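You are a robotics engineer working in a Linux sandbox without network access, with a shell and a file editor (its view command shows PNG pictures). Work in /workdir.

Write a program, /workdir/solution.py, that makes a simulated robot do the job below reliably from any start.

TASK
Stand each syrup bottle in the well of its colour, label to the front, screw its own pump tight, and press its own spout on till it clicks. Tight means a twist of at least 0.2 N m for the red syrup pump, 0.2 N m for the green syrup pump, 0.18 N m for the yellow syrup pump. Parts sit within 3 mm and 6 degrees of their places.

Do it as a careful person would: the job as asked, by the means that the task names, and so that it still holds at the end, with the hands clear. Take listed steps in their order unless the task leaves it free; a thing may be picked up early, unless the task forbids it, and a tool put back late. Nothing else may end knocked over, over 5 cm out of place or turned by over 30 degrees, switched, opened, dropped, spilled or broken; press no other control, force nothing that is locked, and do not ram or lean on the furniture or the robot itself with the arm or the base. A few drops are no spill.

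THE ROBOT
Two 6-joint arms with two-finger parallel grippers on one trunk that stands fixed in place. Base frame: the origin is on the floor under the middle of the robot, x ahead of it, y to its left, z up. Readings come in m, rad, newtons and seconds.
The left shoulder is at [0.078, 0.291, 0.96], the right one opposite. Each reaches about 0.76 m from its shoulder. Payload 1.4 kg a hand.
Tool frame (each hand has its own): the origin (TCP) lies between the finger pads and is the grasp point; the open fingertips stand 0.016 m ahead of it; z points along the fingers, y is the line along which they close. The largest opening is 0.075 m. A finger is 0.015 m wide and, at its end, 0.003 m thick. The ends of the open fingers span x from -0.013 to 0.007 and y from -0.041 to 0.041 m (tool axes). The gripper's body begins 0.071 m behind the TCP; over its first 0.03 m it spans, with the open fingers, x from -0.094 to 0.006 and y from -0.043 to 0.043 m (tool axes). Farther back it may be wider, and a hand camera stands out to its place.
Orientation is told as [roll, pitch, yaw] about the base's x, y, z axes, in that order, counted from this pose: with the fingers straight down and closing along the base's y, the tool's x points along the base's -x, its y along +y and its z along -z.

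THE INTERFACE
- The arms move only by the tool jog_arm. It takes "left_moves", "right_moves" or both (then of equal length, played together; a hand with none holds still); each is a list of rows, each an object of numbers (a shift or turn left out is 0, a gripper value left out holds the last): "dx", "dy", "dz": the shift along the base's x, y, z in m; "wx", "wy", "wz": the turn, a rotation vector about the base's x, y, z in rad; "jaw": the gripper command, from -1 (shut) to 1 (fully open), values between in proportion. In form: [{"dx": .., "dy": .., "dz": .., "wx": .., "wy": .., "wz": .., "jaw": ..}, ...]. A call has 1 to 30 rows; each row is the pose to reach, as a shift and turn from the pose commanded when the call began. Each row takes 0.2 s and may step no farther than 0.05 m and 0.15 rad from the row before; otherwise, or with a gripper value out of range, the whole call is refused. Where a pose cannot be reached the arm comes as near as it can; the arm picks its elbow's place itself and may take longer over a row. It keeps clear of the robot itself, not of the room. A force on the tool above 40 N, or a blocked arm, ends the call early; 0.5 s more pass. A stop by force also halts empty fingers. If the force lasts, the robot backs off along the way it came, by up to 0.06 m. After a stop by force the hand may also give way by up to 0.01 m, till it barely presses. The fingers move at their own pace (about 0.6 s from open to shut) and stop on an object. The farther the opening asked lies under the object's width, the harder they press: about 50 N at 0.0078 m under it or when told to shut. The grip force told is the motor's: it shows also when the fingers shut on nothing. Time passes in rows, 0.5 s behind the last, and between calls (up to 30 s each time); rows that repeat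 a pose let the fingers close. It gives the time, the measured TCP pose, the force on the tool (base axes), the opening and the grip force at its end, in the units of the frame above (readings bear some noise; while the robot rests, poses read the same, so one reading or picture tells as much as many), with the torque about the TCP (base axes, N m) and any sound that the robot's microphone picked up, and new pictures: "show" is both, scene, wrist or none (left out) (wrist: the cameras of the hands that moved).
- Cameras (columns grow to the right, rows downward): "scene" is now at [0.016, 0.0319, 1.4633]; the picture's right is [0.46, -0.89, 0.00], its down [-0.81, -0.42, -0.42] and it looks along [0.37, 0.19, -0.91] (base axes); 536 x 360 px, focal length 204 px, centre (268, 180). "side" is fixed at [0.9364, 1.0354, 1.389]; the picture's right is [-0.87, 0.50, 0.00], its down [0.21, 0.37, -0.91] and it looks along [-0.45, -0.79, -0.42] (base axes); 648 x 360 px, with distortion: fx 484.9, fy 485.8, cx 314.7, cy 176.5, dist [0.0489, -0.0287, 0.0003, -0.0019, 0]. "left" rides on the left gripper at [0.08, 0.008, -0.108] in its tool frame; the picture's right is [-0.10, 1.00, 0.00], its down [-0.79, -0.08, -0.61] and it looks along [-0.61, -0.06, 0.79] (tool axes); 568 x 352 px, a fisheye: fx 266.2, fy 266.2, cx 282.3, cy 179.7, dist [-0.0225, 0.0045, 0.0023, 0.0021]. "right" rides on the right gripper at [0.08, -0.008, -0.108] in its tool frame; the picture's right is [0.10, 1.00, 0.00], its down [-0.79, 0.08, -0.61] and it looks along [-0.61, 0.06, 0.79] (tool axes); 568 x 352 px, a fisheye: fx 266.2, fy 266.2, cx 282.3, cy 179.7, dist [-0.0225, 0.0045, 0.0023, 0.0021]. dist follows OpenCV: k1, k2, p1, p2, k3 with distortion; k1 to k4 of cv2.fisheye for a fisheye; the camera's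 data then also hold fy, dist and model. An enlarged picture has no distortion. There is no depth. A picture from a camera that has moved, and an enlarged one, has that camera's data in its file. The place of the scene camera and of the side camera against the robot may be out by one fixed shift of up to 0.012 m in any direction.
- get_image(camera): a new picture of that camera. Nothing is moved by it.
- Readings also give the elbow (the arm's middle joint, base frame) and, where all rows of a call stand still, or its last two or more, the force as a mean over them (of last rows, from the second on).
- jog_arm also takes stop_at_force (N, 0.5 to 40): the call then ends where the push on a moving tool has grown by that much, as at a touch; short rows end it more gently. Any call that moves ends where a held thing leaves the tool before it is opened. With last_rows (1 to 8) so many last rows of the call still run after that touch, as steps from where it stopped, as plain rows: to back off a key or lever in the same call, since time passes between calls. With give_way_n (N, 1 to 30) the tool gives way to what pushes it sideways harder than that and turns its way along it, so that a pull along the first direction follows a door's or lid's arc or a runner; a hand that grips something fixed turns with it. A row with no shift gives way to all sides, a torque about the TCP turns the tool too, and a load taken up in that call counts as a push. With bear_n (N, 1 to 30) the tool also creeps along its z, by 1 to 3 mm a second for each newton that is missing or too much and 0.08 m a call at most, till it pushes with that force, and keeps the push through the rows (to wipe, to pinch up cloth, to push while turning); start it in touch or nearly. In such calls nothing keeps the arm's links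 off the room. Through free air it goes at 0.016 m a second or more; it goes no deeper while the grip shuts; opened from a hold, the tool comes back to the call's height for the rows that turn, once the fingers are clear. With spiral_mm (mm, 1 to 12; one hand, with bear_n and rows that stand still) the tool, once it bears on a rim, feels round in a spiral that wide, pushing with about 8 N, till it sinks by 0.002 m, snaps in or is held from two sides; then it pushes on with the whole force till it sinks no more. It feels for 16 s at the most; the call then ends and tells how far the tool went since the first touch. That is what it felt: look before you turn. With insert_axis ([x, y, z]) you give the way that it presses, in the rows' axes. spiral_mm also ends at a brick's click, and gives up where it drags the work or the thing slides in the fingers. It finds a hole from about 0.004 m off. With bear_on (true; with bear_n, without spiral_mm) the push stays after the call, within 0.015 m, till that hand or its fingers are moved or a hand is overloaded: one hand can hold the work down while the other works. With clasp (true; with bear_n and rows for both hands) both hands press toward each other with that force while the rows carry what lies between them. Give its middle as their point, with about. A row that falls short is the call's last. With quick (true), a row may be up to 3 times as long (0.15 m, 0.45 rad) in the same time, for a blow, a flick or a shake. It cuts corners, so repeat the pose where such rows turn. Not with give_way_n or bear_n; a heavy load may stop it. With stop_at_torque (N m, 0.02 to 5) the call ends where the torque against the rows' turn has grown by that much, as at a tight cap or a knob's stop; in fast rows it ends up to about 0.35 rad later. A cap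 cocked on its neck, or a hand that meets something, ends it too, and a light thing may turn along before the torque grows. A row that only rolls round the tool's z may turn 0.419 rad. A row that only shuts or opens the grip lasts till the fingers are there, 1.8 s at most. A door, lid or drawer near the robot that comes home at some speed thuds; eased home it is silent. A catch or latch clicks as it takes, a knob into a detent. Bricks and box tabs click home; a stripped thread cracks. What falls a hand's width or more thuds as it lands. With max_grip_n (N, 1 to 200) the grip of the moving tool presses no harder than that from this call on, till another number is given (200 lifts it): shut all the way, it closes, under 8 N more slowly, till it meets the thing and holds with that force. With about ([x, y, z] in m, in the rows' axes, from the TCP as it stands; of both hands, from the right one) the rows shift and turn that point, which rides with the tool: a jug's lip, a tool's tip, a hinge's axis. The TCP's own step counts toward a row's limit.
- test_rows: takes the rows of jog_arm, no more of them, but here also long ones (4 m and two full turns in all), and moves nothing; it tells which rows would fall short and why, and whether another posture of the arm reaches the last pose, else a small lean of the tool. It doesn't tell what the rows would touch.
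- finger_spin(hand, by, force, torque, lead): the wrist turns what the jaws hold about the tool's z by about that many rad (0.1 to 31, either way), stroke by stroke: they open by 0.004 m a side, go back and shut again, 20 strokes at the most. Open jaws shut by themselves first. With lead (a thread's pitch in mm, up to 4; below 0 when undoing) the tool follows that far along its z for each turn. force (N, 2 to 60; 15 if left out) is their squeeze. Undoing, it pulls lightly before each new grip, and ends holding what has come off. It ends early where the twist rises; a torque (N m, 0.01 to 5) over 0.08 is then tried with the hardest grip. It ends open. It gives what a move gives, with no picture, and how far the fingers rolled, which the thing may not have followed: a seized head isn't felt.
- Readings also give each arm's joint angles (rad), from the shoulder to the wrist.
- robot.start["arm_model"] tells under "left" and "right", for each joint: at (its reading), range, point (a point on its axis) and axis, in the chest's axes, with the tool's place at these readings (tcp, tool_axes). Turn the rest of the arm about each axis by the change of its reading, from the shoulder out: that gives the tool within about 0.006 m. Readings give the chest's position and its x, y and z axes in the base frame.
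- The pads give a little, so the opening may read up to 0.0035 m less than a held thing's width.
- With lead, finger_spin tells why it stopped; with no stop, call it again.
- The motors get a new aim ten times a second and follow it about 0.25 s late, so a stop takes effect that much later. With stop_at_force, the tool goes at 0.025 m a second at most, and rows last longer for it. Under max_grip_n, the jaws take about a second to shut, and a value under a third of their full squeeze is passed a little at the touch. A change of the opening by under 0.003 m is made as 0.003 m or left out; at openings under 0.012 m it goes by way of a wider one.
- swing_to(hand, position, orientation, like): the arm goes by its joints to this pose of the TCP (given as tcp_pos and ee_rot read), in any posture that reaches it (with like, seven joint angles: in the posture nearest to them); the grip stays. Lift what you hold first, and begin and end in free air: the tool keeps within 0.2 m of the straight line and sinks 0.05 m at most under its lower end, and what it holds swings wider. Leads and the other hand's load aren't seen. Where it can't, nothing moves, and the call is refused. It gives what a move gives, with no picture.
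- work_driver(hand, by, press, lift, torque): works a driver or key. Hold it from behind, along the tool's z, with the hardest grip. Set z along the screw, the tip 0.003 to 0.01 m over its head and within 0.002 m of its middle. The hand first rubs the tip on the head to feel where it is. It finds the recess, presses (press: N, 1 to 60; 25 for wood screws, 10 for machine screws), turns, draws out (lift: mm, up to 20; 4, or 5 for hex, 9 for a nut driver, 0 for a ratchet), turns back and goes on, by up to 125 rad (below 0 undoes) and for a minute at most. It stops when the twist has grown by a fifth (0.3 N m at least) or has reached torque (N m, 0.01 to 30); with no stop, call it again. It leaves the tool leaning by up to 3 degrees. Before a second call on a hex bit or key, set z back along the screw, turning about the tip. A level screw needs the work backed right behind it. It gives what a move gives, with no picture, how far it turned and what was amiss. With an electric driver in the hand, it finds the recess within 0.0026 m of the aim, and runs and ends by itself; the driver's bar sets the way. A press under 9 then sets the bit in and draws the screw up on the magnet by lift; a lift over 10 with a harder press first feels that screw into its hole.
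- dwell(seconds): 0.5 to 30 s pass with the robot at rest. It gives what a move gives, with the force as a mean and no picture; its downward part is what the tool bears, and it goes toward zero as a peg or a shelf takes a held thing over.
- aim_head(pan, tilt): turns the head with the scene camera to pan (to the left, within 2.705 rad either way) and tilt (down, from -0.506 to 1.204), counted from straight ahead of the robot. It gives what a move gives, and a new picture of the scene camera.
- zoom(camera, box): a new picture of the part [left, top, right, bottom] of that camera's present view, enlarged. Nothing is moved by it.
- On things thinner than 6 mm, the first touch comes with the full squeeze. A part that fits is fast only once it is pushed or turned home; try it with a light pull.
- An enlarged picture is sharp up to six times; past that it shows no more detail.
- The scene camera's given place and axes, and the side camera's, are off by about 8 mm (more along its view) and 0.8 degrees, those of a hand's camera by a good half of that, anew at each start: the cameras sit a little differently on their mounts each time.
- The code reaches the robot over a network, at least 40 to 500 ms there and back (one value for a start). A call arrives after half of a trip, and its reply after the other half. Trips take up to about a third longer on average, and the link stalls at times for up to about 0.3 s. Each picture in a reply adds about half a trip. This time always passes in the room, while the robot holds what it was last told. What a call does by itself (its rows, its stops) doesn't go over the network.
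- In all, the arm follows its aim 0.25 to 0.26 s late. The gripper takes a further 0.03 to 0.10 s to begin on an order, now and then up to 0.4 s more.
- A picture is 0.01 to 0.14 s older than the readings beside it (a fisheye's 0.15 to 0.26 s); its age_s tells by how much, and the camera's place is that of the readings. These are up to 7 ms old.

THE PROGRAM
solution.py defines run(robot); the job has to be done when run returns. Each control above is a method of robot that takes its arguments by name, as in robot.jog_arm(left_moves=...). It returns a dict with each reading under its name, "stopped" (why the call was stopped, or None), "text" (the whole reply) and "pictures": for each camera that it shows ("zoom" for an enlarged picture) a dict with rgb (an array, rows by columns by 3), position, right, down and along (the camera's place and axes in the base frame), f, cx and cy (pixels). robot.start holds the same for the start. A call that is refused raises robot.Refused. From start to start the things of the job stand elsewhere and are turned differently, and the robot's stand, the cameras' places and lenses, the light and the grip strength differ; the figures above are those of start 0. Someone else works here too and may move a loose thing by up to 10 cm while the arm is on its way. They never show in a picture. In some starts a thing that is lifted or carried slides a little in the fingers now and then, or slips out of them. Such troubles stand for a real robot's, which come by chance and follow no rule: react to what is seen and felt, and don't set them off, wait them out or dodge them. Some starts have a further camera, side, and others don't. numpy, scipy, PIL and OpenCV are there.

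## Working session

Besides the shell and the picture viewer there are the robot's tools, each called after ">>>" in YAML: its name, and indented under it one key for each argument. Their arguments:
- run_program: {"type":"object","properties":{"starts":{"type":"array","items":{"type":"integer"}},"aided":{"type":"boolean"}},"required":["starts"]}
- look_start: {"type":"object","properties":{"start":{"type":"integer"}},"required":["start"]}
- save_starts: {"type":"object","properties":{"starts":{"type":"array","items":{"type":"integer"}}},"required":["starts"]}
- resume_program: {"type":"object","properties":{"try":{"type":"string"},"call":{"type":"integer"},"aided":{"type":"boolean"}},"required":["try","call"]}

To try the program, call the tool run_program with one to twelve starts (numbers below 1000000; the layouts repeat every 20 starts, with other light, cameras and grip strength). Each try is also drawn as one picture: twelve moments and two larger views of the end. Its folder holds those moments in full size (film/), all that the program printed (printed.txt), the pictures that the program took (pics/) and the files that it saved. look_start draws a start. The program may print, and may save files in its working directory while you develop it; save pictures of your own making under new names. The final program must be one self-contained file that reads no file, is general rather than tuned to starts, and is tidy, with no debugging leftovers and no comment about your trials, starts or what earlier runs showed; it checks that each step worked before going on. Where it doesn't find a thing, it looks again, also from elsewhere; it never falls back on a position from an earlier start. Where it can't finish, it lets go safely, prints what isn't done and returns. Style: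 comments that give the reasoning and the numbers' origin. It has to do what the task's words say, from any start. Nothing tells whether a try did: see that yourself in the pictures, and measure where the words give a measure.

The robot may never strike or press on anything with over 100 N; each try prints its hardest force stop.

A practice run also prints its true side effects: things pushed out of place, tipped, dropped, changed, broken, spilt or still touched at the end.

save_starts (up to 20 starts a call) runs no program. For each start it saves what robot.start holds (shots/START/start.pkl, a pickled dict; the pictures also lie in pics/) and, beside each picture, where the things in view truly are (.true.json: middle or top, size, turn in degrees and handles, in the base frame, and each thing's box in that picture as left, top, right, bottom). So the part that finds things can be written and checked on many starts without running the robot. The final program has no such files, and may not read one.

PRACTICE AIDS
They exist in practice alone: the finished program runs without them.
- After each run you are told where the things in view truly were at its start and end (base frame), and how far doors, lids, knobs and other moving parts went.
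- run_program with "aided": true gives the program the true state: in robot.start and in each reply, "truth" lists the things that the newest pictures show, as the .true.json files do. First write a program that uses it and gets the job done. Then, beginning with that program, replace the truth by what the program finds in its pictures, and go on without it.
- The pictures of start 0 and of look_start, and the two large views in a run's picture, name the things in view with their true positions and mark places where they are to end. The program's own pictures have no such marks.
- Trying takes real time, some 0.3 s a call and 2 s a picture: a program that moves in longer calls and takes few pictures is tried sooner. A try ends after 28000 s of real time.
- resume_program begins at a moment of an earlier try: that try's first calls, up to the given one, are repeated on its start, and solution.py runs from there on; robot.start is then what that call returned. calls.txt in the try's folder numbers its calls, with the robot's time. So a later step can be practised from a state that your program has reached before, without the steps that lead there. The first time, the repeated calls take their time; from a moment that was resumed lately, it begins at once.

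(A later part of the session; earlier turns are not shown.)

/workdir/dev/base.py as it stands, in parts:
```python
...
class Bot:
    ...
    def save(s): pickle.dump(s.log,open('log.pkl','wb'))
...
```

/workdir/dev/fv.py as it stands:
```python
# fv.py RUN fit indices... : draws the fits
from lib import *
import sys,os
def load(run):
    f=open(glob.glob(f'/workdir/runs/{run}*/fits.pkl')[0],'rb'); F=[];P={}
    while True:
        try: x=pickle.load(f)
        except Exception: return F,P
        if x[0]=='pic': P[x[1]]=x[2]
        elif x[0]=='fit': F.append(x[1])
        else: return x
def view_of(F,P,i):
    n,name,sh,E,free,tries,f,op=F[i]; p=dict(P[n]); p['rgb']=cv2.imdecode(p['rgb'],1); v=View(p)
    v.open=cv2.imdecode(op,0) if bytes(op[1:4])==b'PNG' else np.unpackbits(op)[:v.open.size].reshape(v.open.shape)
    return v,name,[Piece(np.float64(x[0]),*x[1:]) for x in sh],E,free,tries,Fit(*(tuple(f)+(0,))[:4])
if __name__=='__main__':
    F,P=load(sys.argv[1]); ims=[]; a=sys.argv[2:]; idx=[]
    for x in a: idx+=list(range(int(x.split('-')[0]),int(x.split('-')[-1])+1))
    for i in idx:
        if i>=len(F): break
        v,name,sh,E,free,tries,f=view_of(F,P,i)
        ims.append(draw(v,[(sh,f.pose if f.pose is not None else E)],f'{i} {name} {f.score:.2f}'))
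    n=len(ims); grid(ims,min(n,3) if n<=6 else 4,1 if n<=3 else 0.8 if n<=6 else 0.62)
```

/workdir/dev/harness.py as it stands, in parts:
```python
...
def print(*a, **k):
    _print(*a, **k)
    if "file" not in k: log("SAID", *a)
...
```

```bash
cd /workdir; cat src/g_bench.py src/h_hands.py
```

```text
# ---------------------------------------------------------------- finding the things

WORK_AREA = np.array([[0.27, -0.45], [0.70, 0.62]])     # where the arms can work on the table
# The merit from which a thing counts as found: midway between that of true and of chance fits.
FOUND = {"stand": 0.55, "rack": 0.6, "pump": 0.6, "bottle": 0.48, "spout": 0.62}
LEVELS = {"stand": STAND_TOP, "rack": RACK_TOP, "bottle": TRAY, "spout": TRAY}


def central(views, spot):
    """The view that shows a point nearest to its middle."""
    return min(views, key=lambda view: np.linalg.norm(view.pixels(spot) - view.size / 2))


def marks(thing):
    """The patches of colour by which a thing is looked for, and where they lie on it."""
    if thing.kind == "stand":
        return [(colour, [-36 * MM, well(colour)[1, 3], 0]) for colour in COLOURS]
    if thing.kind == "rack":
        return [(colour, hole[:3, 3] + 14 * MM * UP) for colour in COLOURS for hole in holes()]
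    return [(thing.colour, np.array({"bottle": (-24, 0, 60), "spout": (-4, 0, 16)}[thing.kind]) * MM)]


class Bench:
    """The things of the job, and what pictures tell of their places."""

    def __init__(self):
        self.stand, self.rack = Thing("stand"), Thing("rack")
        # The surest ones come first, so that their colours don't mislead the search for the rest.
        self.parts = {(kind, colour): Thing(kind, colour)
                      for kind in ("pump", "bottle", "spout") for colour in COLOURS}
        self.things = [self.stand, self.rack, *self.parts.values()]
        self.extent = None      # the hull of the things as first found, which is surely all table

    @property
    def standing(self):
        """The things whose places are known, which leaves out one that is carried."""
        return [thing for thing in self.things if thing.known]

    def columns(self, but=None):
        return [column for thing in self.standing if thing is not but for column in thing.columns()]

    def group(self, base, but=None):
        return [base] + [thing for thing in self.standing
                         if base in thing.supports() and but not in [thing] + thing.supports()]

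    def free_holes(self, pump):
        taken = [other.pose for other in self.group(self.rack, pump)[1:]]
        return [hole for hole in holes()
                if all(apart(self.rack.pose @ hole, pose)[0] > PITCH / 2 for pose in taken)]

    def fit(self, view, group, free, tries=3000):
        """Fits things as one body, less what other things hide of them."""
        thing, eye = group[0], view.eye[:3, 3]
        distance = np.linalg.norm(thing.middle - eye)
        shape = []
        for other in self.standing:
            pose = inverse(thing.pose) @ other.pose
            if other in group:
                shape += placed(other.shape, pose, rise=3 * len(other.supports()))
            elif other not in thing.supports() and (
                    thing in other.supports() or other is not self.stand
                    and np.linalg.norm(other.middle - eye) < distance):
                shape += placed(other.shape, pose, "cover", 20)
        return view.find(shape, inverse(view.eye) @ thing.pose, free, tries)

    def try_out(self, views, thing, rests, yaw, across):
        """Puts a thing where it fits best, near one of these places; tells whether it fits there."""
        best, best_rest = NO_FIT, None
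        for rest in rests:
            thing.put(rest.pose, rest.seat)
            view, middle = central(views, thing.middle), thing.points.mean(0)
            free = freedom(1 * DEG, yaw * (thing.kind != "pump"), across, across, middle)
            fit = self.fit(view, self.group(thing), free)
            if fit.shown > 0.5 and fit.merit > max(best.merit, FOUND[thing.kind]):
                # A camera tells a direction well and a distance badly, but the height is known.
                spot = view.spot(view.project(carry(fit.pose, middle)), thing.middle[2])
                pose = upright(spot, yaw_of(view.eye @ fit.pose)) @ frame(-middle)
                best, best_rest = fit, rest if rest.seat else Rest(pose, None)
        thing.put(*(best_rest.pose, best_rest.seat) if best_rest else [None])
        return thing.known

    def guesses(self, views, thing):
        """The few places where patches of colour that are not accounted for look most like a thing."""
        taken = [p for other in self.standing for p in placed(other.shape, other.pose)
                 if p.paint in COLOURS + ("wood",)]
        chance = np.random.default_rng(0).normal(size=(200, 6))
        scored = []
        for view, (paint, mark) in itertools.product(views, marks(thing)):
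            twists = chance @ freedom(0, 5 * DEG, 3 * MM, 0, mark).T
            for pixel in view.blobs(paint, view.without(taken, inverse(view.eye), 3 * MM)):
                spot = view.spot(pixel, LEVELS[thing.kind] + mark[2])
                if (np.clip(spot[:2], *WORK_AREA) == spot[:2]).all() and central(views, spot) is view:
                    poses = [upright(spot, yaw * DEG) @ frame(-np.array(mark))
                             for yaw in range(0, 180 if thing is self.rack else 360, 15)]
                    scores = np.array([view.contrast(thing.shape, inverse(view.eye) @ pose, twists, 3 * MM)
                                       for pose in poses])
                    scored += [(scores[k].max(), twisted(poses[k], twists[scores[k].argmax()]))
                               for k in np.argsort(-scores.max(1))[:3]]
        return [Rest(pose, None) for _, pose in sorted(scored, key=lambda item: -item[0])[:9]]

    def glass_guesses(self, views, bottle):
        """The few free places where edges look most like a bottle that shows no label."""
        cell, scored = 80 * MM, []
        steps = np.arange(-cell / 2, cell / 2, 4 * MM)
        shifts = box(steps, steps, (0,))
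        for spot in box(*(np.arange(low + cell / 2, high, cell) for low, high in WORK_AREA.T), (TRAY,)):
            view = central(views, spot)
            for pose in (upright(spot, yaw * DEG) for yaw in range(0, 90, 15)):
                twists = np.c_[0 * shifts, shifts @ pose[:3, :3]]
                scores = view.contrast(bottle.shape, inverse(view.eye) @ pose, twists, 3 * MM)
                scored.append((scores.max(), twisted(pose, twists[scores.argmax()])))
        poses = np.array([pose for _, pose in sorted(scored, key=lambda item: -item[0])])
        free = gaps(self.columns(), poses, np.array([[0, 0, 24, 15]]) * MM).min(1, initial=1) > 0
        return [Rest(pose, None) for pose in poses[free][:9]]

    def find_label(self, views, bottle):
        """Takes the label to be on the side that shows its colour, or else on the one least seen."""
        def evidence(pose, view):
            spots = carry(pose, box((-24,), (-12, 0, 12), (42, 50, 70, 78)) * MM)
            pixels = view.pixels(spots)[None]
            facing = max(unit(spots.mean(0) - view.eye[:3, 3]) @ pose[:3, 0], 0)
            return facing * np.mean(view.shows(pixels) * (sample(view.maps[bottle.colour], pixels) - 0.2))

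        sides = [bottle.pose @ upright((0, 0, 0), yaw * DEG) for yaw in range(0, 360, 90)]
        bottle.put(max(sides, key=lambda pose: sum(evidence(pose, view) for view in views)))

    def seat_of(self, part):
        under = {"pump": "bottle", "spout": "pump"}.get(part.kind)
        return self.parts[under, part.colour] if under else self.stand

    def goals(self, part):
        seat = self.seat_of(part)
        if part.kind == "bottle":
            return [Rest(well(part.colour), seat)]
        if part.kind == "pump":
            return [Rest(upright(PUMP_LOOSE * UP, yaw * DEG), seat) for yaw in range(0, 360, 15)]
        # The card shows the nozzles to the front, so a turned one is the very last resort.
        front = yaw_of(inverse(seat.pose) @ self.stand.pose)
        return [Rest(upright(SPOUT_HOME * UP, front + yaw * DEG), seat, 10 * abs(yaw))
                for yaw in (0, -15, 15, -30, 30, -60, 60)]

    def seats(self, thing):
        """The seats in which a part may be found."""
        rests = self.goals(thing)[:1] if thing.handled and self.seat_of(thing).known else []
        if thing.kind == "pump" and self.rack.known:
            rests += [Rest(hole, self.rack) for hole in self.free_holes(thing)]
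        return rests

    def track(self, views, thing):
        return self.try_out(views, thing, [Rest(thing.pose, None)], 3 * DEG, 9 * MM)

    def seek(self, views, thing, rests=()):
        rests = [*rests, *self.seats(thing), *(self.guesses(views, thing) if thing.kind in LEVELS else [])]
        return self.try_out(views, thing, rests, 5 * DEG, 5 * MM)

    def free_spots(self, views):
        """Places where a loose thing can stand: plain table or plain tray for 40 mm around."""
        cell = 5 * MM
        xs, ys = np.meshgrid(*(np.arange(*ends, cell) for ends in WORK_AREA.T))
        things = [p for thing in self.standing for p in placed(thing.shape, thing.pose)]
        rests = []
        for paint, height in (("grey", TABLE), ("pink", TRAY)):
            spots = np.dstack([xs, ys, np.full(xs.shape, height)])
            plain = np.zeros(xs.shape, bool)
            for view in views:
                ground = view.without(things, inverse(view.eye), 3 * MM) * view.maps[paint]
                pixels = view.pixels(spots)
                plain |= view.shows(pixels) & (sample(ground, pixels) > 0.5)
            room = cv2.distanceTransform(np.uint8(plain), cv2.DIST_L2, 5) * cell
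            for spot, radius in zip(spots[::5, ::5].reshape(-1, 3), room[::5, ::5].ravel()):
                if radius > 40 * MM and cv2.pointPolygonTest(self.extent, spot[:2].tolist(), False) > 0:
                    rests.append(Rest(frame(spot), None, 3 * np.exp((40 * MM - radius) / (10 * MM))))
        return rests
# ---------------------------------------------------------------- looking, taking and carrying

SQUEEZE = 45    # N


def convincing(fit):
    """Whether a fit in a hand's picture is true: by its colours or, as glare may wash those
    out, by all its edges. Chance fits stay under 0.3 and 0.5."""
    return fit.score > 0.4 or fit.merit > 0.6


class Lost(Setback):
    """A thing is not where it was thought to be."""

    def __init__(self, thing):
        super().__init__(f"{thing} is not where it was")
        self.thing = thing


class Hands:
    """Both arms at work among the things. One works at a time, while the other is parked."""

    def __init__(self, robot, bench):
        self.bench = bench
        self.arms = [Arm(robot, side) for side in ("left", "right")]
        self.doubted = None     # a thing that seemed to have moved at the last first look

    def travel(self, arm, goal, pace=30 * MM, **options):
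        path = route(arm, goal, self.bench.columns(), arm.balls(options.get("opening", 0)))
        if arm.move(path, pace, **options):
            raise Setback(f"{arm} has met something on its way")

    def park(self, arm):
        """Takes an arm out of the head's view; a load stays upright and low over the table."""
        side = np.sign(arm.base[1])
        homes = np.array([frame([0.22, 0.5 * side, 1.0], hand_axes(40 * DEG * side, 15 * DEG))])
        if arm.load:
            kept = upright((0, 0, 0), -azimuth_of(inverse(arm.hold))) @ inverse(arm.hold)
            homes = np.array([frame([0.38, 0.33 * side, z], kept[:3, :3])
                              for z in np.arange(0.88, 1.04, 0.025)])
        gap = gaps(self.bench.columns(), homes, arm.balls(0)).min(1, initial=1)
        home = homes[np.minimum(gap, WIDE_GAP).argmax()]
        if apart(arm.pose, home)[0] > 0.05:
            self.travel(arm, home, 45 * MM)

    def lift(self, arm):
        """Draws the load clear of its seat, with a look every 45 mm so as not to drag that along."""
        load, start = arm.load, arm.load_pose
        way = arm.way or (lambda height: raised(start, height))
        top = KINDS[load.kind].lift
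        for height in np.linspace(0, top, int(np.ceil(top / (45 * MM))) + 1)[1:]:
            poses = [pose for pose in (way(height - 15 * MM), way(height))
                     if pose[2, 3] > arm.load_pose[2, 3]]
            if poses:
                arm.move([pose @ inverse(arm.hold) for pose in poses], 10 * MM, touching=True)
                if load.seat and height < top:
                    with contextlib.suppress(Setback):
                        self.look(arm, load.seat)
        load.seat = arm.way = None

    def back_off(self, arm):
        """Gets clear of whatever the hand or its load is at."""
        if arm.load:
            if arm.load.seat:
                self.lift(arm)
        elif arm.at:
            arm.grip(KINDS[arm.at.kind].width + GAP)
            arm.at = None
            arm.move([backed(arm.pose, LOOK_BACK)], 15 * MM, touching=True)

    def calibrate(self, arm):
        """Finds how the hand's camera sits, from where it sees its own fingers."""
        arm.move([frame([0.34, 0.28 * np.sign(arm.base[1]), 0.99], hand_axes(0, 5 * DEG))])
        free = freedom(0.4 * DEG, 0.4 * DEG, 4 * MM, 4 * MM, arm.camera[:3, 3])
        poses = []
        for opening in (60 * MM, 40 * MM):
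            arm.grip(opening)
            shape = finger_shape(arm.opening)
            view = arm.view(carry(arm.pose, np.vstack([p.points for p in shape[::2]])), 14 * MM)
            fit = view.unmasked().find(shape, inverse(arm.camera), free)
            poses += [fit.pose] * int(convincing(fit))
        if poses:
            arm.camera = inverse(nudged(poses[0], offset(poses[0], poses[-1]) / 2))

    def check_load(self, arm, view):
        """Measures how the load lies in the fingers."""
        load, expected = arm.load, inverse(arm.camera) @ arm.hold
        azimuth, pads = azimuth_of(inverse(arm.hold)), KINDS[load.kind].pads * UP
        # Against a thing of its own colour the load has no edges to go by.
        shape = load.shape + [p for other in self.bench.standing for p in placed(
            [p for p in other.shape if p.paint == load.colour and other.kind == "pump"],
            inverse(arm.load_pose) @ other.pose, "cover", 20)]
        if load.kind == "bottle":
            view = view.unmasked()      # its outline shows best of all against the black fingers
        bare = load.kind == "bottle" and abs(azimuth) > 45 * DEG
        # A seat holds a thin tube or stem upright.
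        loose = 0.5 * DEG if load.seat and load.kind != "bottle" else 2.5 * DEG

        def fit(slid, swung, width):
            """Between flat pads a thing can slide and swing, but hardly shift or lean sideways."""
            yaw = {"bottle": DEG, "pump": 0, "spout": 3 * DEG}[load.kind]
            axes = turn(swung * DEG * heading(azimuth + 90 * DEG))
            pose = expected @ frame(pads, axes) @ frame(slid * MM * UP - pads)
            free = freedom((0.6 * DEG, width * loose), yaw, (width * 2.5 * MM, 0.6 * MM),
                           width * 2.5 * MM, pads, azimuth)
            return view.find(shape, pose, free, 2000)

        best = fit(0, 0, 1)
        searches = [(0.68, (-14, -7, 0, 7), (0,))]
        if load.kind == "bottle":       # only that is long enough to slide far and still be held
            searches.append((0.5, range(-35, 15, 10), range(-24, 25, 12)))
        for sure, slides, swings in searches:
            if best.merit < sure and (bare or best.score < sure + 0.07):
                other = max((fit(slid, swung, 1.6) for slid in slides for swung in swings),
                            key=lambda other: other.merit)
                # Among so many more poses, one may fit a little better by chance.
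                if other.merit > best.merit + 0.05:
                    best = other
        # Bare glass has no colour to go by, and chance edges alone bring it to 0.5.
        if not (best.score > 0.55 if bare else convincing(best)):
            raise Setback(f"{load} is not seen in the fingers")
        arm.hold = arm.camera @ best.pose

    def picture(self, arm, things, margin):
        """A view of these things and of the load, which is measured and then masked."""
        spots = [thing.spots for thing in things]
        spots += [carry(arm.load_pose, arm.load.points)] if arm.load else []
        view = arm.view(np.vstack(spots), margin)
        if arm.load:
            self.check_load(arm, view)
            view.hide(arm.load.shape, inverse(arm.camera) @ arm.hold, 2 * MM)
        return view

    def sight(self, arm, group, margin, lean, yaw, across, height, tries):
        """Locates the hand against a group of things; gives the pose at which it seemed to be."""
        view, guide = self.picture(arm, group, margin), group[0]
        middle = carry(inverse(guide.pose), np.mean([thing.middle for thing in group], axis=0))
        free = freedom(lean, yaw * (guide.kind != "pump"), across, height, middle)
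        fit = self.bench.fit(view, group, free, tries)
        if not convincing(fit):
            raise Lost(guide)
        arm.locate(guide.pose @ inverse(fit.pose) @ inverse(arm.camera))
        return view.eye @ fit.pose

    def first_look(self, arm, thing):
        """After a long way the reading may be out by 25 mm and 6 degrees, and the head by as much."""
        base, error = thing.base, arm.error
        wider = 1.7 if self.doubted is base else 1
        doubted, self.doubted = self.doubted, base
        self.sight(arm, self.bench.group(base), wider * 45 * MM, 2.8 * DEG, 4 * DEG,
                   wider * 14 * MM, 9 * MM, int(wider * 18000))
        # A greater jump may mean that the thing has been moved against the others.
        if doubted is not base and np.linalg.norm((arm.error - error)[:3]) > 45 * MM:
            arm.error = error
            raise Lost(base)
        self.doubted = None

    def look(self, arm, thing, but=None):
        """Measures where the hand is against a thing, after a short way."""
        # The stand or the rack tells the hand's turn best; a thing in it has a little play.
        group = self.bench.group(thing.base, but)
        whole = not thing.seat or arm.sees(arm.pose, spots_of(group)) > 0.15
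        if whole:
            self.sight(arm, group, 22 * MM, 1.2 * DEG, 2 * DEG, 5 * MM, 5 * MM, 6000)
        if thing.seat:
            try:
                return self.sight(arm, [thing], 14 * MM, 0.3 * DEG, 2 * DEG, 1 * MM, 2.5 * MM, 3000)
            except Lost:
                # A part that is home can't have left; it may be hidden by the load or its neighbours.
                if not (whole and thing.fast):
                    raise
        return thing.pose

    def inspect(self, arm, thing):
        """Measures how a thing sits in its seat, against the rest of the stand."""
        seen = self.look(arm, thing, but=thing)
        hand = inverse(thing.pose) @ arm.pose
        thing.put(level(seen), thing.seat)
        arm.locate(thing.pose @ hand)

    def draw_near(self, arm, thing, pose, spot, **options):
        """Brings the hand to a pose by a thing, and locates it there.

        The first look is taken from where the hand's error can do no harm and much is in view,
        the second from as near as the spot that matters is in view.
        """
        shifts = np.array([up * UP - back * heading(azimuth_of(pose))
                           for back in np.arange(0, 0.2, 0.02) for up in np.arange(-0.06, 0.13, 0.02)
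                           if back > -up - 0.01])
        poses = np.array([frame(shift) @ pose for shift in shifts])
        length = np.linalg.norm(shifts, axis=1)
        gap = gaps(self.bench.columns(), poses, arm.balls(options.get("opening", 0))).min(1)
        spots = spots_of(self.bench.group(thing.base))
        share = np.array([arm.sees(there, spots) for there in poses])
        cost = (length / 0.1 + 100 * (arm.room(poses) < 2 * DEG)
                + [10 * (1 - arm.sees(there, spot[None])) for there in poses])
        far = np.argmin(cost + np.maximum(WIDE_GAP - gap, 0) / (8 * MM) - 3 * share
                        + 20 * np.maximum(0.4 - share, 0))
        near = np.argmin(cost + np.maximum(min(gap[length.argmin()], 10 * MM) - gap, 0) / MM
                         + 20 * np.maximum(0.25 - share, 0))
        self.travel(arm, poses[far], **options)
        self.first_look(arm, thing)
        self.travel(arm, poses[near], 15 * MM)
        self.look(arm, thing)
        if length[near] > MM:
            self.travel(arm, pose, 8 * MM)

    def approach(self, arm, thing, grip):
        """Brings the open fingers to either side of a thing."""
        def hand(distance):
            return backed(thing.pose @ grip, distance)

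        self.draw_near(arm, thing, hand(LOOK_BACK), thing.middle, opening=KINDS[thing.kind].width + GAP)
        arm.at = thing
        arm.move([hand(LOOK_BACK / 2)], 15 * MM)
        self.look(arm, thing)
        if arm.move([hand(0)], 10 * MM, stop_at_force=12):
            raise Lost(thing)
        self.look(arm, thing)
        arm.settle(hand(0), 1.5 * MM)

    def clasp(self, arm, thing):
        arm.grip(0, max_grip_n=SQUEEZE)
        if abs(arm.opening - KINDS[thing.kind].width) > 4 * MM:
            raise Setback(f"the fingers have missed {thing}")

    def take(self, arm, thing, grip):
        self.approach(arm, thing, grip)
        hold = inverse(arm.pose) @ thing.pose
        self.clasp(arm, thing)
        # The pads centre the thing and square it to themselves.
        pads = KINDS[thing.kind].pads * UP
        hold = frame(carry(hold, pads) * [1, 0, 1],
                     swing(hold[:3, 2], hold[:3, 2] * [1, 0, 1]) @ hold[:3, :3]) @ frame(-pads)
        arm.load, arm.hold = thing, hold
        thing.local, thing.handled = None, True

    def pick_up(self, arm, thing, grip):
        self.take(arm, thing, grip)
        arm.way = way_out(arm, arm.load_pose, arm.load_pose[:3, 3])
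        self.lift(arm)
        self.picture(arm, [], 18 * MM)

    def let_go(self, arm, pose, seat=None):
        arm.load.put(pose, seat)
        arm.at, arm.load, arm.way = arm.load, None, None
        self.back_off(arm)
```

```bash
cd /workdir; cat src/j_job.py; cat dev/harness.py; cat dev/build.sh
```

```text
# ---------------------------------------------------------------- the job

MOST_SETBACKS = 7       # for one part


class Job:
    def __init__(self, robot):
        self.robot, self.bench = robot, Bench()
        self.hands = Hands(robot, self.bench)
        self.wide = None        # the head's whole view
        self.views = None       # its enlargements, as last taken with both hands empty
        self.lost = None

    def holder(self):
        return next((arm for arm in self.hands.arms if arm.load), None)

    def head_views(self):
        """Three overlapping enlargements of the work area."""
        views = []
        for y in np.linspace(*WORK_AREA[:, 1], 5)[1:4]:
            corners = self.wide.pixels(box(WORK_AREA[:, 0], (y - 0.16, y + 0.16), (TABLE, TABLE + 0.14)))
            views.append(enlarged(self.robot, "scene", np.maximum(corners.min(0), 0),
                                  np.minimum(corners.max(0), self.wide.size)))
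        return views

    def survey(self):
        """Finds every loose thing anew, as someone may have moved it."""
        bench = self.bench
        for arm in self.hands.arms:
            self.hands.park(arm)
        views, lost, self.lost = self.head_views(), self.lost, None
        doubted = [lost, lost.base] if lost else []
        if self.holder():
            loose = [bench.stand]       # the waiting arm hides much of the rest
        else:
            self.views = views
            if lost and lost.seat and not lost.fast:
                lost.put(None)
            loose = [thing for thing in bench.things if not thing.seat]
        last = {thing: [Rest(thing.pose, None)] for thing in loose if thing.known}
        for thing in last:
            if thing in doubted or not bench.track(views, thing):
                thing.put(None)
        for thing in loose:
            if not thing.known and not bench.seek(views, thing, last.get(thing, [])):
                if thing is bench.rack and thing in last:
                    thing.put(last[thing][0].pose)      # once empty, it has no colour to go by
        for thing in loose:
            if not thing.known and not self.holder():
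                if not (thing.kind == "bottle" and self.seek_glass(views, thing)):
                    self.look_around(thing)
        if bench.extent is None:
            bench.extent = cv2.convexHull(np.float32([s[:2] for t in bench.standing for s in t.spots]))

    def hand_views(self, middle):
        """Views of a place by the nearer hand's camera: from as far round either side as the arm
        reaches, and from straight ahead."""
        bench, hands = self.bench, self.hands
        arm = min(hands.arms, key=lambda arm: np.linalg.norm(arm.base - middle))
        for asides in (range(-100, -30, 10), range(100, 30, -10), (0,)):
            azimuths = bearing(arm, frame(middle)) + np.radians(asides)
            poses = np.array([frame(middle + 0.22 * UP - back * heading(azimuth), hand_axes(azimuth, 15 * DEG))
                              for azimuth in azimuths for back in (0.14, 0.08)])
            for pose in poses[arm.room(poses) > LEAST_ROOM][:1]:
                hands.travel(arm, pose)
                guides = [other for other in bench.standing if not other.seat and other.kind != "spout"
                          and arm.sees(pose, other.spots) > 0.7]
                if guides:
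                    hands.doubted = max(guides, key=lambda other: arm.sees(pose, other.spots))
                    with contextlib.suppress(Lost):
                        hands.first_look(arm, hands.doubted)
                view = arm.view(middle + box((-0.13, 0.13), (-0.13, 0.13), (0, 0.12)), 0)
                hands.park(arm)
                yield view

    def seek_glass(self, views, bottle):
        """Looks for a bottle that turns its label away from the head."""
        bench, bottle.plain = self.bench, True
        try:
            if bench.try_out(views, bottle, bench.glass_guesses(views, bottle), 5 * DEG, 5 * MM):
                bench.find_label([central(views, bottle.middle), *self.hand_views(bottle.pose[:3, 3])],
                                 bottle)
        finally:
            bottle.plain = False
        return bottle.known

    def look_around(self, thing):
        """Looks for a thing with the hands' cameras, beginning near the others of its kind."""
        kin = [other.middle for other in self.bench.standing if other.kind == thing.kind and not other.seat]
        middles = [np.array([0.47, y, TABLE]) for y in (0.35, 0.1, -0.15)]
        middles.sort(key=lambda middle: min([np.linalg.norm(middle - spot) for spot in kin], default=0))
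        return any(self.bench.seek([view], thing) for middle in middles for view in self.hand_views(middle))

    def rests(self, part):
        if part.kind == "pump":
            places, step = [Rest(hole, self.bench.rack) for hole in self.bench.free_holes(part)], 15
        else:
            places, step = self.bench.free_spots(self.views), 30
        return [place._replace(local=place.local @ upright((0, 0, 0), yaw * DEG))
                for place in places for yaw in range(0, 360, step)]

    def carry(self, part, goals, rests):
        """Takes a part, unless it is held already, and puts it in the next place on its way."""
        def plan():
            return next_leg(self.hands.arms, part, goals, rests, self.bench.columns(part))

        leg = plan()
        if not leg.arm.load:
            part.failed_ways.append(leg.way)
            self.hands.pick_up(leg.arm, part, leg.grip)
            part.failed_ways.pop()
            leg = plan()
        if not leg.rest.seat:
            set_down(self.hands, leg.arm, leg.rest)
        else:
            {"bottle": into_well, "pump": into_hole, "spout": onto_stem}[part.kind](
                self.hands, leg.arm, leg.rest)

    def advance(self, part, setbacks):
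        """Takes the next step with a part."""
        if self.lost or not self.holder():
            self.survey()
        if not self.bench.stand.known or not (part.known or self.holder()):
            raise Setback(f"{part if self.bench.stand.known else self.bench.stand} is not to be seen")
        seated = part.known and part.seat is self.bench.seat_of(part)
        if seated and part.kind == "pump":
            tighten(self.hands, part)
        elif seated and part.kind == "spout":
            # It may have clicked unheard, so it is pressed again rather than lifted.
            rest = Rest(part.local, part.seat)
            leg = next_leg(self.hands.arms, part, [rest], [], self.bench.columns(part))
            self.hands.take(leg.arm, part, leg.grip)
            press_home(self.hands, leg.arm, rest)
        elif self.holder() and setbacks % 2 == 0:
            self.carry(part, self.rests(part), [])      # to take it afresh
        else:
            self.carry(part, self.bench.goals(part), self.rests(part))

    def recover(self, setback):
        print(setback)
        self.lost = setback.thing if isinstance(setback, Lost) else None
        for arm in self.hands.arms:
            with contextlib.suppress(Setback):
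                self.hands.back_off(arm)

    def put_away(self):
        """Sets down what is held: in a proper place or, failing that, under the hand."""
        for _ in range(3):
            if self.holder():
                try:
                    self.carry(self.holder().load, self.rests(self.holder().load), [])
                except Setback as setback:
                    self.recover(setback)
        if self.holder():
            arm = self.holder()
            with contextlib.suppress(Setback):
                self.hands.park(arm)
            with contextlib.suppress(Setback):
                touch_down(self.hands, arm, TABLE)

    def stage(self, kind):
        """Puts all parts of one kind in place, the far ones first, so as not to reach over any."""
        setbacks = {part: 0 for part in self.bench.things
                    if part.kind == kind and (kind == "bottle" or self.bench.seat_of(part).fast)}

        def turn_of(part):
            stand = self.bench.stand
            far = 0 if not stand.known else np.linalg.norm(
                (stand.pose @ well(part.colour))[:2, 3] - (0, -0.3 if kind == "pump" else 0))
            return not any(arm.load is part for arm in self.hands.arms), setbacks[part] // 2, -far

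        # Each part takes up to four steps that work.
        for _ in range(len(setbacks) * (MOST_SETBACKS + 6)):
            waiting = [part for part in setbacks if not part.fast and setbacks[part] < MOST_SETBACKS]
            if not waiting:
                break
            part = min(waiting, key=turn_of)
            try:
                self.advance(part, setbacks[part])
            except Setback as setback:
                setbacks[part] += 1
                self.recover(setback)
                if setbacks[part] == MOST_SETBACKS:
                    self.put_away()

    def do(self):
        for arm in self.hands.arms:
            self.hands.calibrate(arm)
            self.hands.park(arm)
        self.wide = View(self.robot.aim_head(pan=0.2, tilt=1.0)["pictures"]["scene"])
        self.survey()
        for kind in KINDS:
            self.stage(kind)

    def finish(self):
        self.put_away()
        for arm in self.hands.arms:
            with contextlib.suppress(Setback):
                self.hands.back_off(arm)
                self.hands.park(arm)
        undone = [str(part) for part in self.bench.parts.values() if not part.fast]
        print("Not in place: " + ", ".join(undone) if undone else "All three bottles are done.")


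def run(robot):
    job = Job(robot)
    try:
        job.do()
    except (Setback, robot.Refused) as trouble:
        print(trouble)
    finally:
        job.finish()


# ======== development harness (not part of the final program)
import pickle, time, traceback, os, sys
from PIL import Image
np.set_printoptions(precision=2, suppress=True, linewidth=200)
LOG = open("log.txt", "w")
TRUTH = {}
N = [0]
JOB = []
_jinit = Job.__init__
def jinit_(s, robot): _jinit(s, robot); JOB.append(s)
Job.__init__ = jinit_
def log(*a): print(*a, file=LOG, flush=True)
class Spy:
    def __init__(s, robot):
        s.r = robot; s.start = robot.start; s.Refused = robot.Refused; s.t = 0
        for t in s.start.get("truth") or []: TRUTH[t["name"]] = t
    def __getattr__(s, name):
        def call(**k):
            r = getattr(s.r, name)(**k); N[0] += 1; s.t = r.get("time_s", s.t); s.last = r
            for t in r.get("truth") or []:
                old = TRUTH.get(t["name"]); TRUTH[t["name"]] = t
                if JOB and old and "corner" not in t["name"]:
                    busy = [x for a in JOB[0].hands.arms for x in (a.load, a.at) if x]
                    d = np.subtract(t["centre"], old["centre"])
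                    if np.linalg.norm(d) > 0.004 and not any(x.kind in t["name"] and x.colour in t["name"] for x in busy if x.colour):
                        log("MOVED", f"#{N[0]}", t["name"], d * 1e3, t["centre"], t.get("tilt"))
            for h in ("left", "right"):
                if h + "_moves" in k:
                    rows = k[h + "_moves"]
                    log(f"  #{N[0]} t{s.t:.0f} {h[0]} n{len(rows)} to", np.array([rows[-1][x] for x in ("dx","dy","dz")]) * 1e3, np.array([rows[-1][x] for x in ("wx","wy","wz")]) / DEG,
                        {a: b for a, b in k.items() if "moves" not in a} or "", "at", np.array(r[h + "_tcp_pos"]) * 1e3, "w%.1f" % (r[h + "_grip_width"] * 1e3), "F", r[h + "_force"], "T", r[h + "_ft_torque"], r["stopped"] or "",
                        {a: b for a, b in r.items() if "sound" in a or "heard" in a} or "")
            return r
        return call
FITS = []
STREAM = open("fits.pkl", "wb")
_find = View.find
def find_(self, shape, expected, free, tries=3000):
    t0 = time.process_time(); f = _find(self, shape, expected, free, tries)
    who = sys._getframe(1); name = (who.f_back.f_back.f_code.co_name if who.f_code.co_name == "fit" else who.f_code.co_name) + " " + str(who.f_locals.get("thing") or who.f_locals.get("load") or "")
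    c = frame(np.vstack([p.points for p in shape if p.paint != 'cover']).mean(0)); d = inverse(expected @ c) @ f.pose @ c if f.pose is not None else np.eye(4)
    log(f"  fit{len(FITS)} #{N[0]} {name} f{self.focal:.0f} score {f.score:.2f} shown {f.shown:.2f} m {f.merit:.2f} d", d[:3, 3] * 1e3, turn_vector(d) / DEG, "%.2fs" % (time.process_time() - t0))
    FITS.append(0)
    if self.n_ not in PICS: PICS[self.n_] = 1; pickle.dump(("pic", self.n_, self.picture_), STREAM)
    pickle.dump(("fit", (self.n_, name, [tuple(p._replace(points=np.float32(p.points))) for p in shape], expected, free, tries, tuple(f), cv2.imencode(".png", self.open)[1])), STREAM); STREAM.flush()
    return f
PICS = {}
_init = View.__init__
def init_(self, picture):
    _init(self, picture); self.n_ = N[0]; self.picture_ = dict(picture, rgb=cv2.imencode(".png", picture["rgb"])[1])
View.find, View.__init__ = find_, init_
def true_pose(t):
    n = t['name']; c = np.array(t['centre']); y = (t['yaw'] + 90) * DEG
    if 'stand' in n: return upright([c[0], c[1], 0.767], y)
    if 'bottle' in n: return upright(c - [0, 0, 0.06], y)
    if 'spout' in n: return upright(c - [0, 0, 0.011] + 0.0145 * heading(y), y)
    return upright(c + [0, 0, 0.026], y)
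def tell(word):
    for n, t in TRUTH.items():
        if word in n: log("  TRUE", n, t.get("centre"), t.get("yaw"), t.get("tilt"), t.get("foot_top_z"), {k: v for k, v in t.items() if k not in "name centre yaw tilt foot_top_z box size".split()} or "")
_print = print
def print(*a, **k):
    _print(*a, **k)
    if "file" not in k: log("SAID", *a)
def traced(name, text):
    f = globals()[name]
    def g(*a, **k):
        log("STEP", name, f"#{N[0]}", text(*a)); return f(*a, **k)
    globals()[name] = g
def grip_text(arm, hand): return f"{arm.side} az {azimuth_of(hand) / DEG:.0f} tilt {np.arccos(min(1, -hand[2, 2])) / DEG:.0f}"
if "tighten" in globals():
    for n in ("set_down", "into_well", "into_hole", "onto_stem", "press_home"):
        traced(n, lambda h, arm, rest: f"{arm.load} to {rest.seat} {rest.pose[:3, 3] * 1e3} " + grip_text(arm, rest.pose @ inverse(arm.hold)))
    traced("tighten", lambda h, p: str(p))
    _take, _inspect, _look = Hands.take, Hands.inspect, Hands.look
    def take_(s, arm, thing, grip):
        log("STEP take", f"#{N[0]}", thing, thing.pose[:3, 3] * 1e3, grip_text(arm, thing.pose @ grip)); return _take(s, arm, thing, grip)
    def inspect_(s, arm, thing):
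        _inspect(s, arm, thing); log("SEEN", thing, thing.local[:3, 3] * 1e3, "yaw %.1f" % (yaw_of(inverse(s.bench.stand.pose) @ thing.pose) / DEG))
    def look_(s, arm, thing, but=None):
        r = _look(s, arm, thing, but); L = sys._getframe(1).f_locals
        if arm.load and "rest" in L:
            o = offset(L["rest"].pose, arm.load_pose); log("OFF", arm.load, o[:3] * 1e3, o[3:] / DEG, "F", arm.force)
        return r
    _check = Hands.check_load
    def check_(s, arm, view):
        old = arm.hold; _check(s, arm, view); c = frame(KINDS[arm.load.kind].pads * UP); d = inverse(old @ c) @ arm.hold @ c
        if np.linalg.norm(d[:3, 3]) > 0.003 or np.linalg.norm(turn_vector(d)) > 4 * DEG: log("SLID", f"#{N[0]}", arm.load, d[:3, 3] * 1e3, turn_vector(d) / DEG)
    Hands.check_load = check_
    Hands.take, Hands.inspect, Hands.look = take_, inspect_, look_
_run = globals().get("experiment") or run
def run(robot):
    try: _run(Spy(robot))
    except Exception:
        log(traceback.format_exc()); print("CRASH", traceback.format_exc()[-300:])
#!/bin/bash
# build.sh [experiment file] : solution.py with the harness
cd /workdir
python3 - "$@" <<'P'
import glob,sys
s="\n\n".join(open(f).read() for f in sorted(glob.glob('src/[a-y]_*.py')))
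for a in sys.argv[1:]:
    if a!='final': s+="\n\n"+open('dev/'+a).read()
if 'final' not in sys.argv: s+=open('dev/harness.py').read()
open('solution.py','w').write(s); compile(s,'solution.py','exec')
P
```

```bash
cd /workdir; for r in 037_start57 037_start79; do echo == $r; grep -n -B14 -A3 "not seen" runs/$r/log.txt | cut -c1-200; done
```

```text
== 037_start57
272-  fit195 #109 check_load the green bottle f357 score 0.47 shown 1.00 m 0.27 d [ 0.26 -1.29  5.97] [ 1.87 -0.09  0.1 ] 0.18s
273-  fit196 #109 check_load the green bottle f357 score 0.53 shown 1.00 m 0.38 d [ 0.06 -1.36 15.36] [3.79 0.28 0.34] 0.19s
274-  fit197 #109 check_load the green bottle f357 score 0.52 shown 1.00 m 0.38 d [ 0.18  1.28 15.37] [-5.38  0.26  0.33] 0.20s
275-  fit198 #109 check_load the green bottle f357 score 0.40 shown 1.00 m 0.21 d [ 0.16 -9.58 12.54] [1.21 0.09 0.  ] 0.18s
276-  fit199 #109 check_load the green bottle f357 score 0.49 shown 1.00 m 0.28 d [ 0.19  2.81 -5.46] [5.57 0.22 0.21] 0.17s
277-  fit200 #109 check_load the green bottle f357 score 0.46 shown 1.00 m 0.30 d [-0.18 -0.41 -0.52] [ 3.4  -0.34 -0.13] 0.16s
278-  fit201 #109 check_load the green bottle f357 score 0.52 shown 1.00 m 0.39 d [ 0.01 -1.25  5.41] [3.71 0.25 0.33] 0.16s
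279-  fit202 #109 check_load the green bottle f357 score 0.54 shown 1.00 m 0.41 d [0.16 1.27 5.41] [-5.32  0.34  0.31] 0.16s
280-  fit203 #109 check_load the green bottle f357 score 0.41 shown 1.00 m 0.23 d [ 0.13 -9.43  2.61] [0.66 0.16 0.09] 0.16s
281-  fit204 #109 check_load the green bottle f357 score 0.30 shown 1.00 m 0.25 d [ 0.01 -2.79 -3.41] [ 2.67 -0.05  0.07] 0.19s
282-  fit205 #109 check_load the green bottle f357 score 0.40 shown 1.00 m 0.28 d [-0.08 -3.33 -2.3 ] [ 6.13 -0.28 -0.21] 0.19s
283-  fit206 #109 check_load the green bottle f357 score 0.55 shown 1.00 m 0.43 d [ 0.03 -1.22 -4.5 ] [3.79 0.35 0.32] 0.19s
284-  fit207 #109 check_load the green bottle f357 score 0.55 shown 1.00 m 0.42 d [ 0.15  1.48 -4.54] [-5.5   0.42  0.3 ] 0.18s
285-  fit208 #109 check_load the green bottle f357 score 0.35 shown 1.00 m 0.24 d [-0.16  0.45 -3.93] [-5.83 -0.05  0.11] 0.17s
286:SAID the green bottle is not seen in the fingers
287-  #110 t242 l n9 to [-0.17  0.42 45.4 ] [-0.02  0.01  0.03]  at [430.6  77.3 867.3] w47.5 F [0.7, 0.0, -1.1] T [-0.03, 0.02, 0.02]  
288-STEP into_well #110 the green bottle to the stand [437.77  78.52 739.  ] left az 35 tilt 30
289-  #111 t244 l n7 to [-16.65 -11.9   33.8 ] [11.93 -0.99  0.63]  at [412.3  62.8 903.6] w47.5 F [-1.2, 1.5, 0.2] T [0.01, 0.03, -0.02]  
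== 037_start79
1052-  #750 t1520 l n8 to [ 27.02  -5.86 -37.25] [-0.05  1.05 -0.38] {'stop_at_force': 12} at [ 422.5 -143.5  761.2] w43.7 F [-1.4, 1.3, 0.6] T [-0.02, 0.01, 0.03]  
1053-  fit500 #751 look the red spout f933 score 0.80 shown 1.00 m 0.85 d [-0.63 -0.76  0.15] [ 0.05 -0.03  0.21] 0.17s
1054-  #752 t1523 l n6 to [-0.11 -2.12  0.53] [0. 0. 0.]  at [ 424.5 -147.3  762.7] w43.7 F [-1.4, 2.5, 0.4] T [-0.01, -0.02, 0.01]  
1055-  #753 t1524 l n5 to [-1.45  0.33 -1.08] [0. 0. 0.]  at [ 422.6 -147.9  762.1] w43.7 F [0.5, 0.2, 1.0] T [0.04, -0.02, 0.01]  
1056-  #754 t1526 l n3 to [0. 0. 0.] [0. 0. 0.] {'max_grip_n': 45} at [ 423.  -147.8  761.7] w26.9 F [-0.5, 1.6, 3.3] T [0.03, 0.05, -0.01]  
1057-  #755 t1528 l n7 to [ 1.88 -1.73 26.1 ] [-0.18 -0.37 -0.18]  at [ 424.2 -148.6  780.9] w26.9 F [-0.1, 0.5, -2.2] T [0.02, 0.01, 0.0]  
1058-  fit501 #756 check_ the red spout f1043 score 0.80 shown 0.69 m 0.82 d [-2.05 -0.04  1.58] [2.64 0.17 0.46] 0.17s
1059-STEP onto_stem #756 the red spout to the red pump [583.36 124.   878.  ] left az -50 tilt 41
1060-  #757 t1534 l n23 to [ 88.6  365.83 137.77] [  0.76  -1.22 -46.42]  at [513.3 217.7 924.5] w26.9 F [-1.3, -0.1, -0.5] T [0.01, -0.04, 0.01]  
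1061-  fit502 #758 check_ the red spout f422 score 0.25 shown 0.63 m 0.58 d [-0.46 -0.16 -0.02] [-0.01 -0.15  0.78] 0.11s
1062-  fit503 #758 check_load the red spout f422 score 0.35 shown 0.76 m 0.27 d [ 0.96 -0.47  8.15] [0.01 0.   1.55] 0.10s
1063-  fit504 #758 check_load the red spout f422 score 0.33 shown 0.73 m 0.29 d [-1.2  -0.31  2.02] [0.01 0.82 0.98] 0.11s
1064-  fit505 #758 check_load the red spout f422 score 0.27 shown 0.64 m 0.58 d [-0.9  -0.1   0.08] [-0.02 -0.11  0.69] 0.11s
1065-  fit506 #758 check_load the red spout f422 score 0.55 shown 0.73 m 0.46 d [ 1.48  0.19 -7.43] [ 0.17 12.69 -0.93] 0.11s
1066:SAID the red spout is not seen in the fingers
1067-STEP onto_stem #758 the red spout to the red pump [583.36 124.   878.  ] left az -50 tilt 41
1068-  #759 t1537 l n7 to [-1.19  0.23 -0.02] [0.52 0.32 0.06]  at [513.5 217.6 923.5] w26.9 F [1.2, -0.4, -0.2] T [0.01, -0.04, -0.02]  
1069-  fit507 #760 check_ the red spout f374 score 0.27 shown 0.63 m 0.62 d [-0.66 -0.17  0.03] [ 0.01 -0.06  0.67] 0.13s
```

```bash
cd /workdir; cat dev/fv2.py; cat dev/seg.sh; df -h /workdir | tail -1; du -sh runs
```

```text
# fv2.py RUN a+b c+d ... : several fits of one picture drawn together
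from fv import *
F,P=load(sys.argv[1]); ims=[]
for a in sys.argv[2:]:
    items=[]
    for i in map(int,a.split('+')):
        v,name,sh,E,free,tries,f=view_of(F,P,i); items.append((sh,f.pose if f.pose is not None else E))
    v.open[:]=1; ims.append(draw(v,items,f'{a} {f.score:.2f}'))
n=len(ims); grid(ims,min(n,3) if n<=6 else 4,1 if n<=3 else 0.9 if n<=6 else 0.7)
#!/bin/bash
# seg.sh RUN from to : the log between two call numbers
python3 - "$@" <<'P'
import sys,re,glob
run,a,b=sys.argv[1],int(sys.argv[2]),int(sys.argv[3]); n=0
for l in open(glob.glob(f'/workdir/runs/{run}*/log.txt')[0]):
    m=re.search(r'#(\d+)',l)
    if m: n=int(m.group(1))
    if a<=n<=b and not (' track ' in l or ' seek ' in l):
        if len(sys.argv)<5: l=re.sub(r' at \[[^]]*\]','',l); l=re.sub(r' T \[[^]]*\]','',l)
        l=re.sub(r' +',' ',l.rstrip()); l=re.sub(r' \d\.\d\ds$','',l); print(l[:210])
P
/dev/vda        252G   12G   70G  15% /
11G	runs
```

```bash
cd /workdir/dev; cat fv.py | head -40; grep -n "#109" ../runs/037_start57/log.txt | head -4 | cut -c1-170; python3 fv2.py 037_start57 179 206 && cp ../tmp/a.png ../tmp/b.png; python3 fv2.py 037_start79 502 507; python3 -c "
from PIL import Image
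a=Image.open('../tmp/b.png');b=Image.open('../tmp/a.png');print(a.size,b.size)
c=Image.new('RGB',(max(a.width,b.width),a.height+b.height));c.paste(a,(0,0));c.paste(b,(0,a.height));c.save('../tmp/a.png')"
```

```text
# fv.py RUN fit indices... : draws the fits
from lib import *
import sys,os
def load(run):
    f=open(glob.glob(f'/workdir/runs/{run}*/fits.pkl')[0],'rb'); F=[];P={}
    while True:
        try: x=pickle.load(f)
        except Exception: return F,P
        if x[0]=='pic': P[x[1]]=x[2]
        elif x[0]=='fit': F.append(x[1])
        else: return x
def view_of(F,P,i):
    n,name,sh,E,free,tries,f,op=F[i]; p=dict(P[n]); p['rgb']=cv2.imdecode(p['rgb'],1); v=View(p)
    v.open=cv2.imdecode(op,0) if bytes(op[1:4])==b'PNG' else np.unpackbits(op)[:v.open.size].reshape(v.open.shape)
    return v,name,[Piece(np.float64(x[0]),*x[1:]) for x in sh],E,free,tries,Fit(*(tuple(f)+(0,))[:4])
if __name__=='__main__':
    F,P=load(sys.argv[1]); ims=[]; a=sys.argv[2:]; idx=[]
    for x in a: idx+=list(range(int(x.split('-')[0]),int(x.split('-')[-1])+1))
    for i in idx:
        if i>=len(F): break
        v,name,sh,E,free,tries,f=view_of(F,P,i)
        ims.append(draw(v,[(sh,f.pose if f.pose is not None else E)],f'{i} {name} {f.score:.2f}'))
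    n=len(ims); grid(ims,min(n,3) if n<=6 else 4,1 if n<=3 else 0.8 if n<=6 else 0.62)
256:  fit179 #109 check_ the green bottle f357 score 0.49 shown 1.00 m 0.38 d [ 0.07 -0.23  0.24] [1.78 0.15 0.19] 0.22s
257:  fit180 #109 check_load the green bottle f357 score 0.52 shown 1.00 m 0.37 d [ 0.06 -1.29 14.38] [3.71 0.29 0.36] 0.20s
258:  fit181 #109 check_load the green bottle f357 score 0.52 shown 1.00 m 0.40 d [ 0.02 -1.23  7.39] [3.65 0.25 0.33] 0.19s
259:  fit182 #109 check_load the green bottle f357 score 0.54 shown 1.00 m 0.44 d [ 0.09 -1.29  0.46] [3.81 0.38 0.33] 0.18s
(1136, 568) (1136, 568)
```

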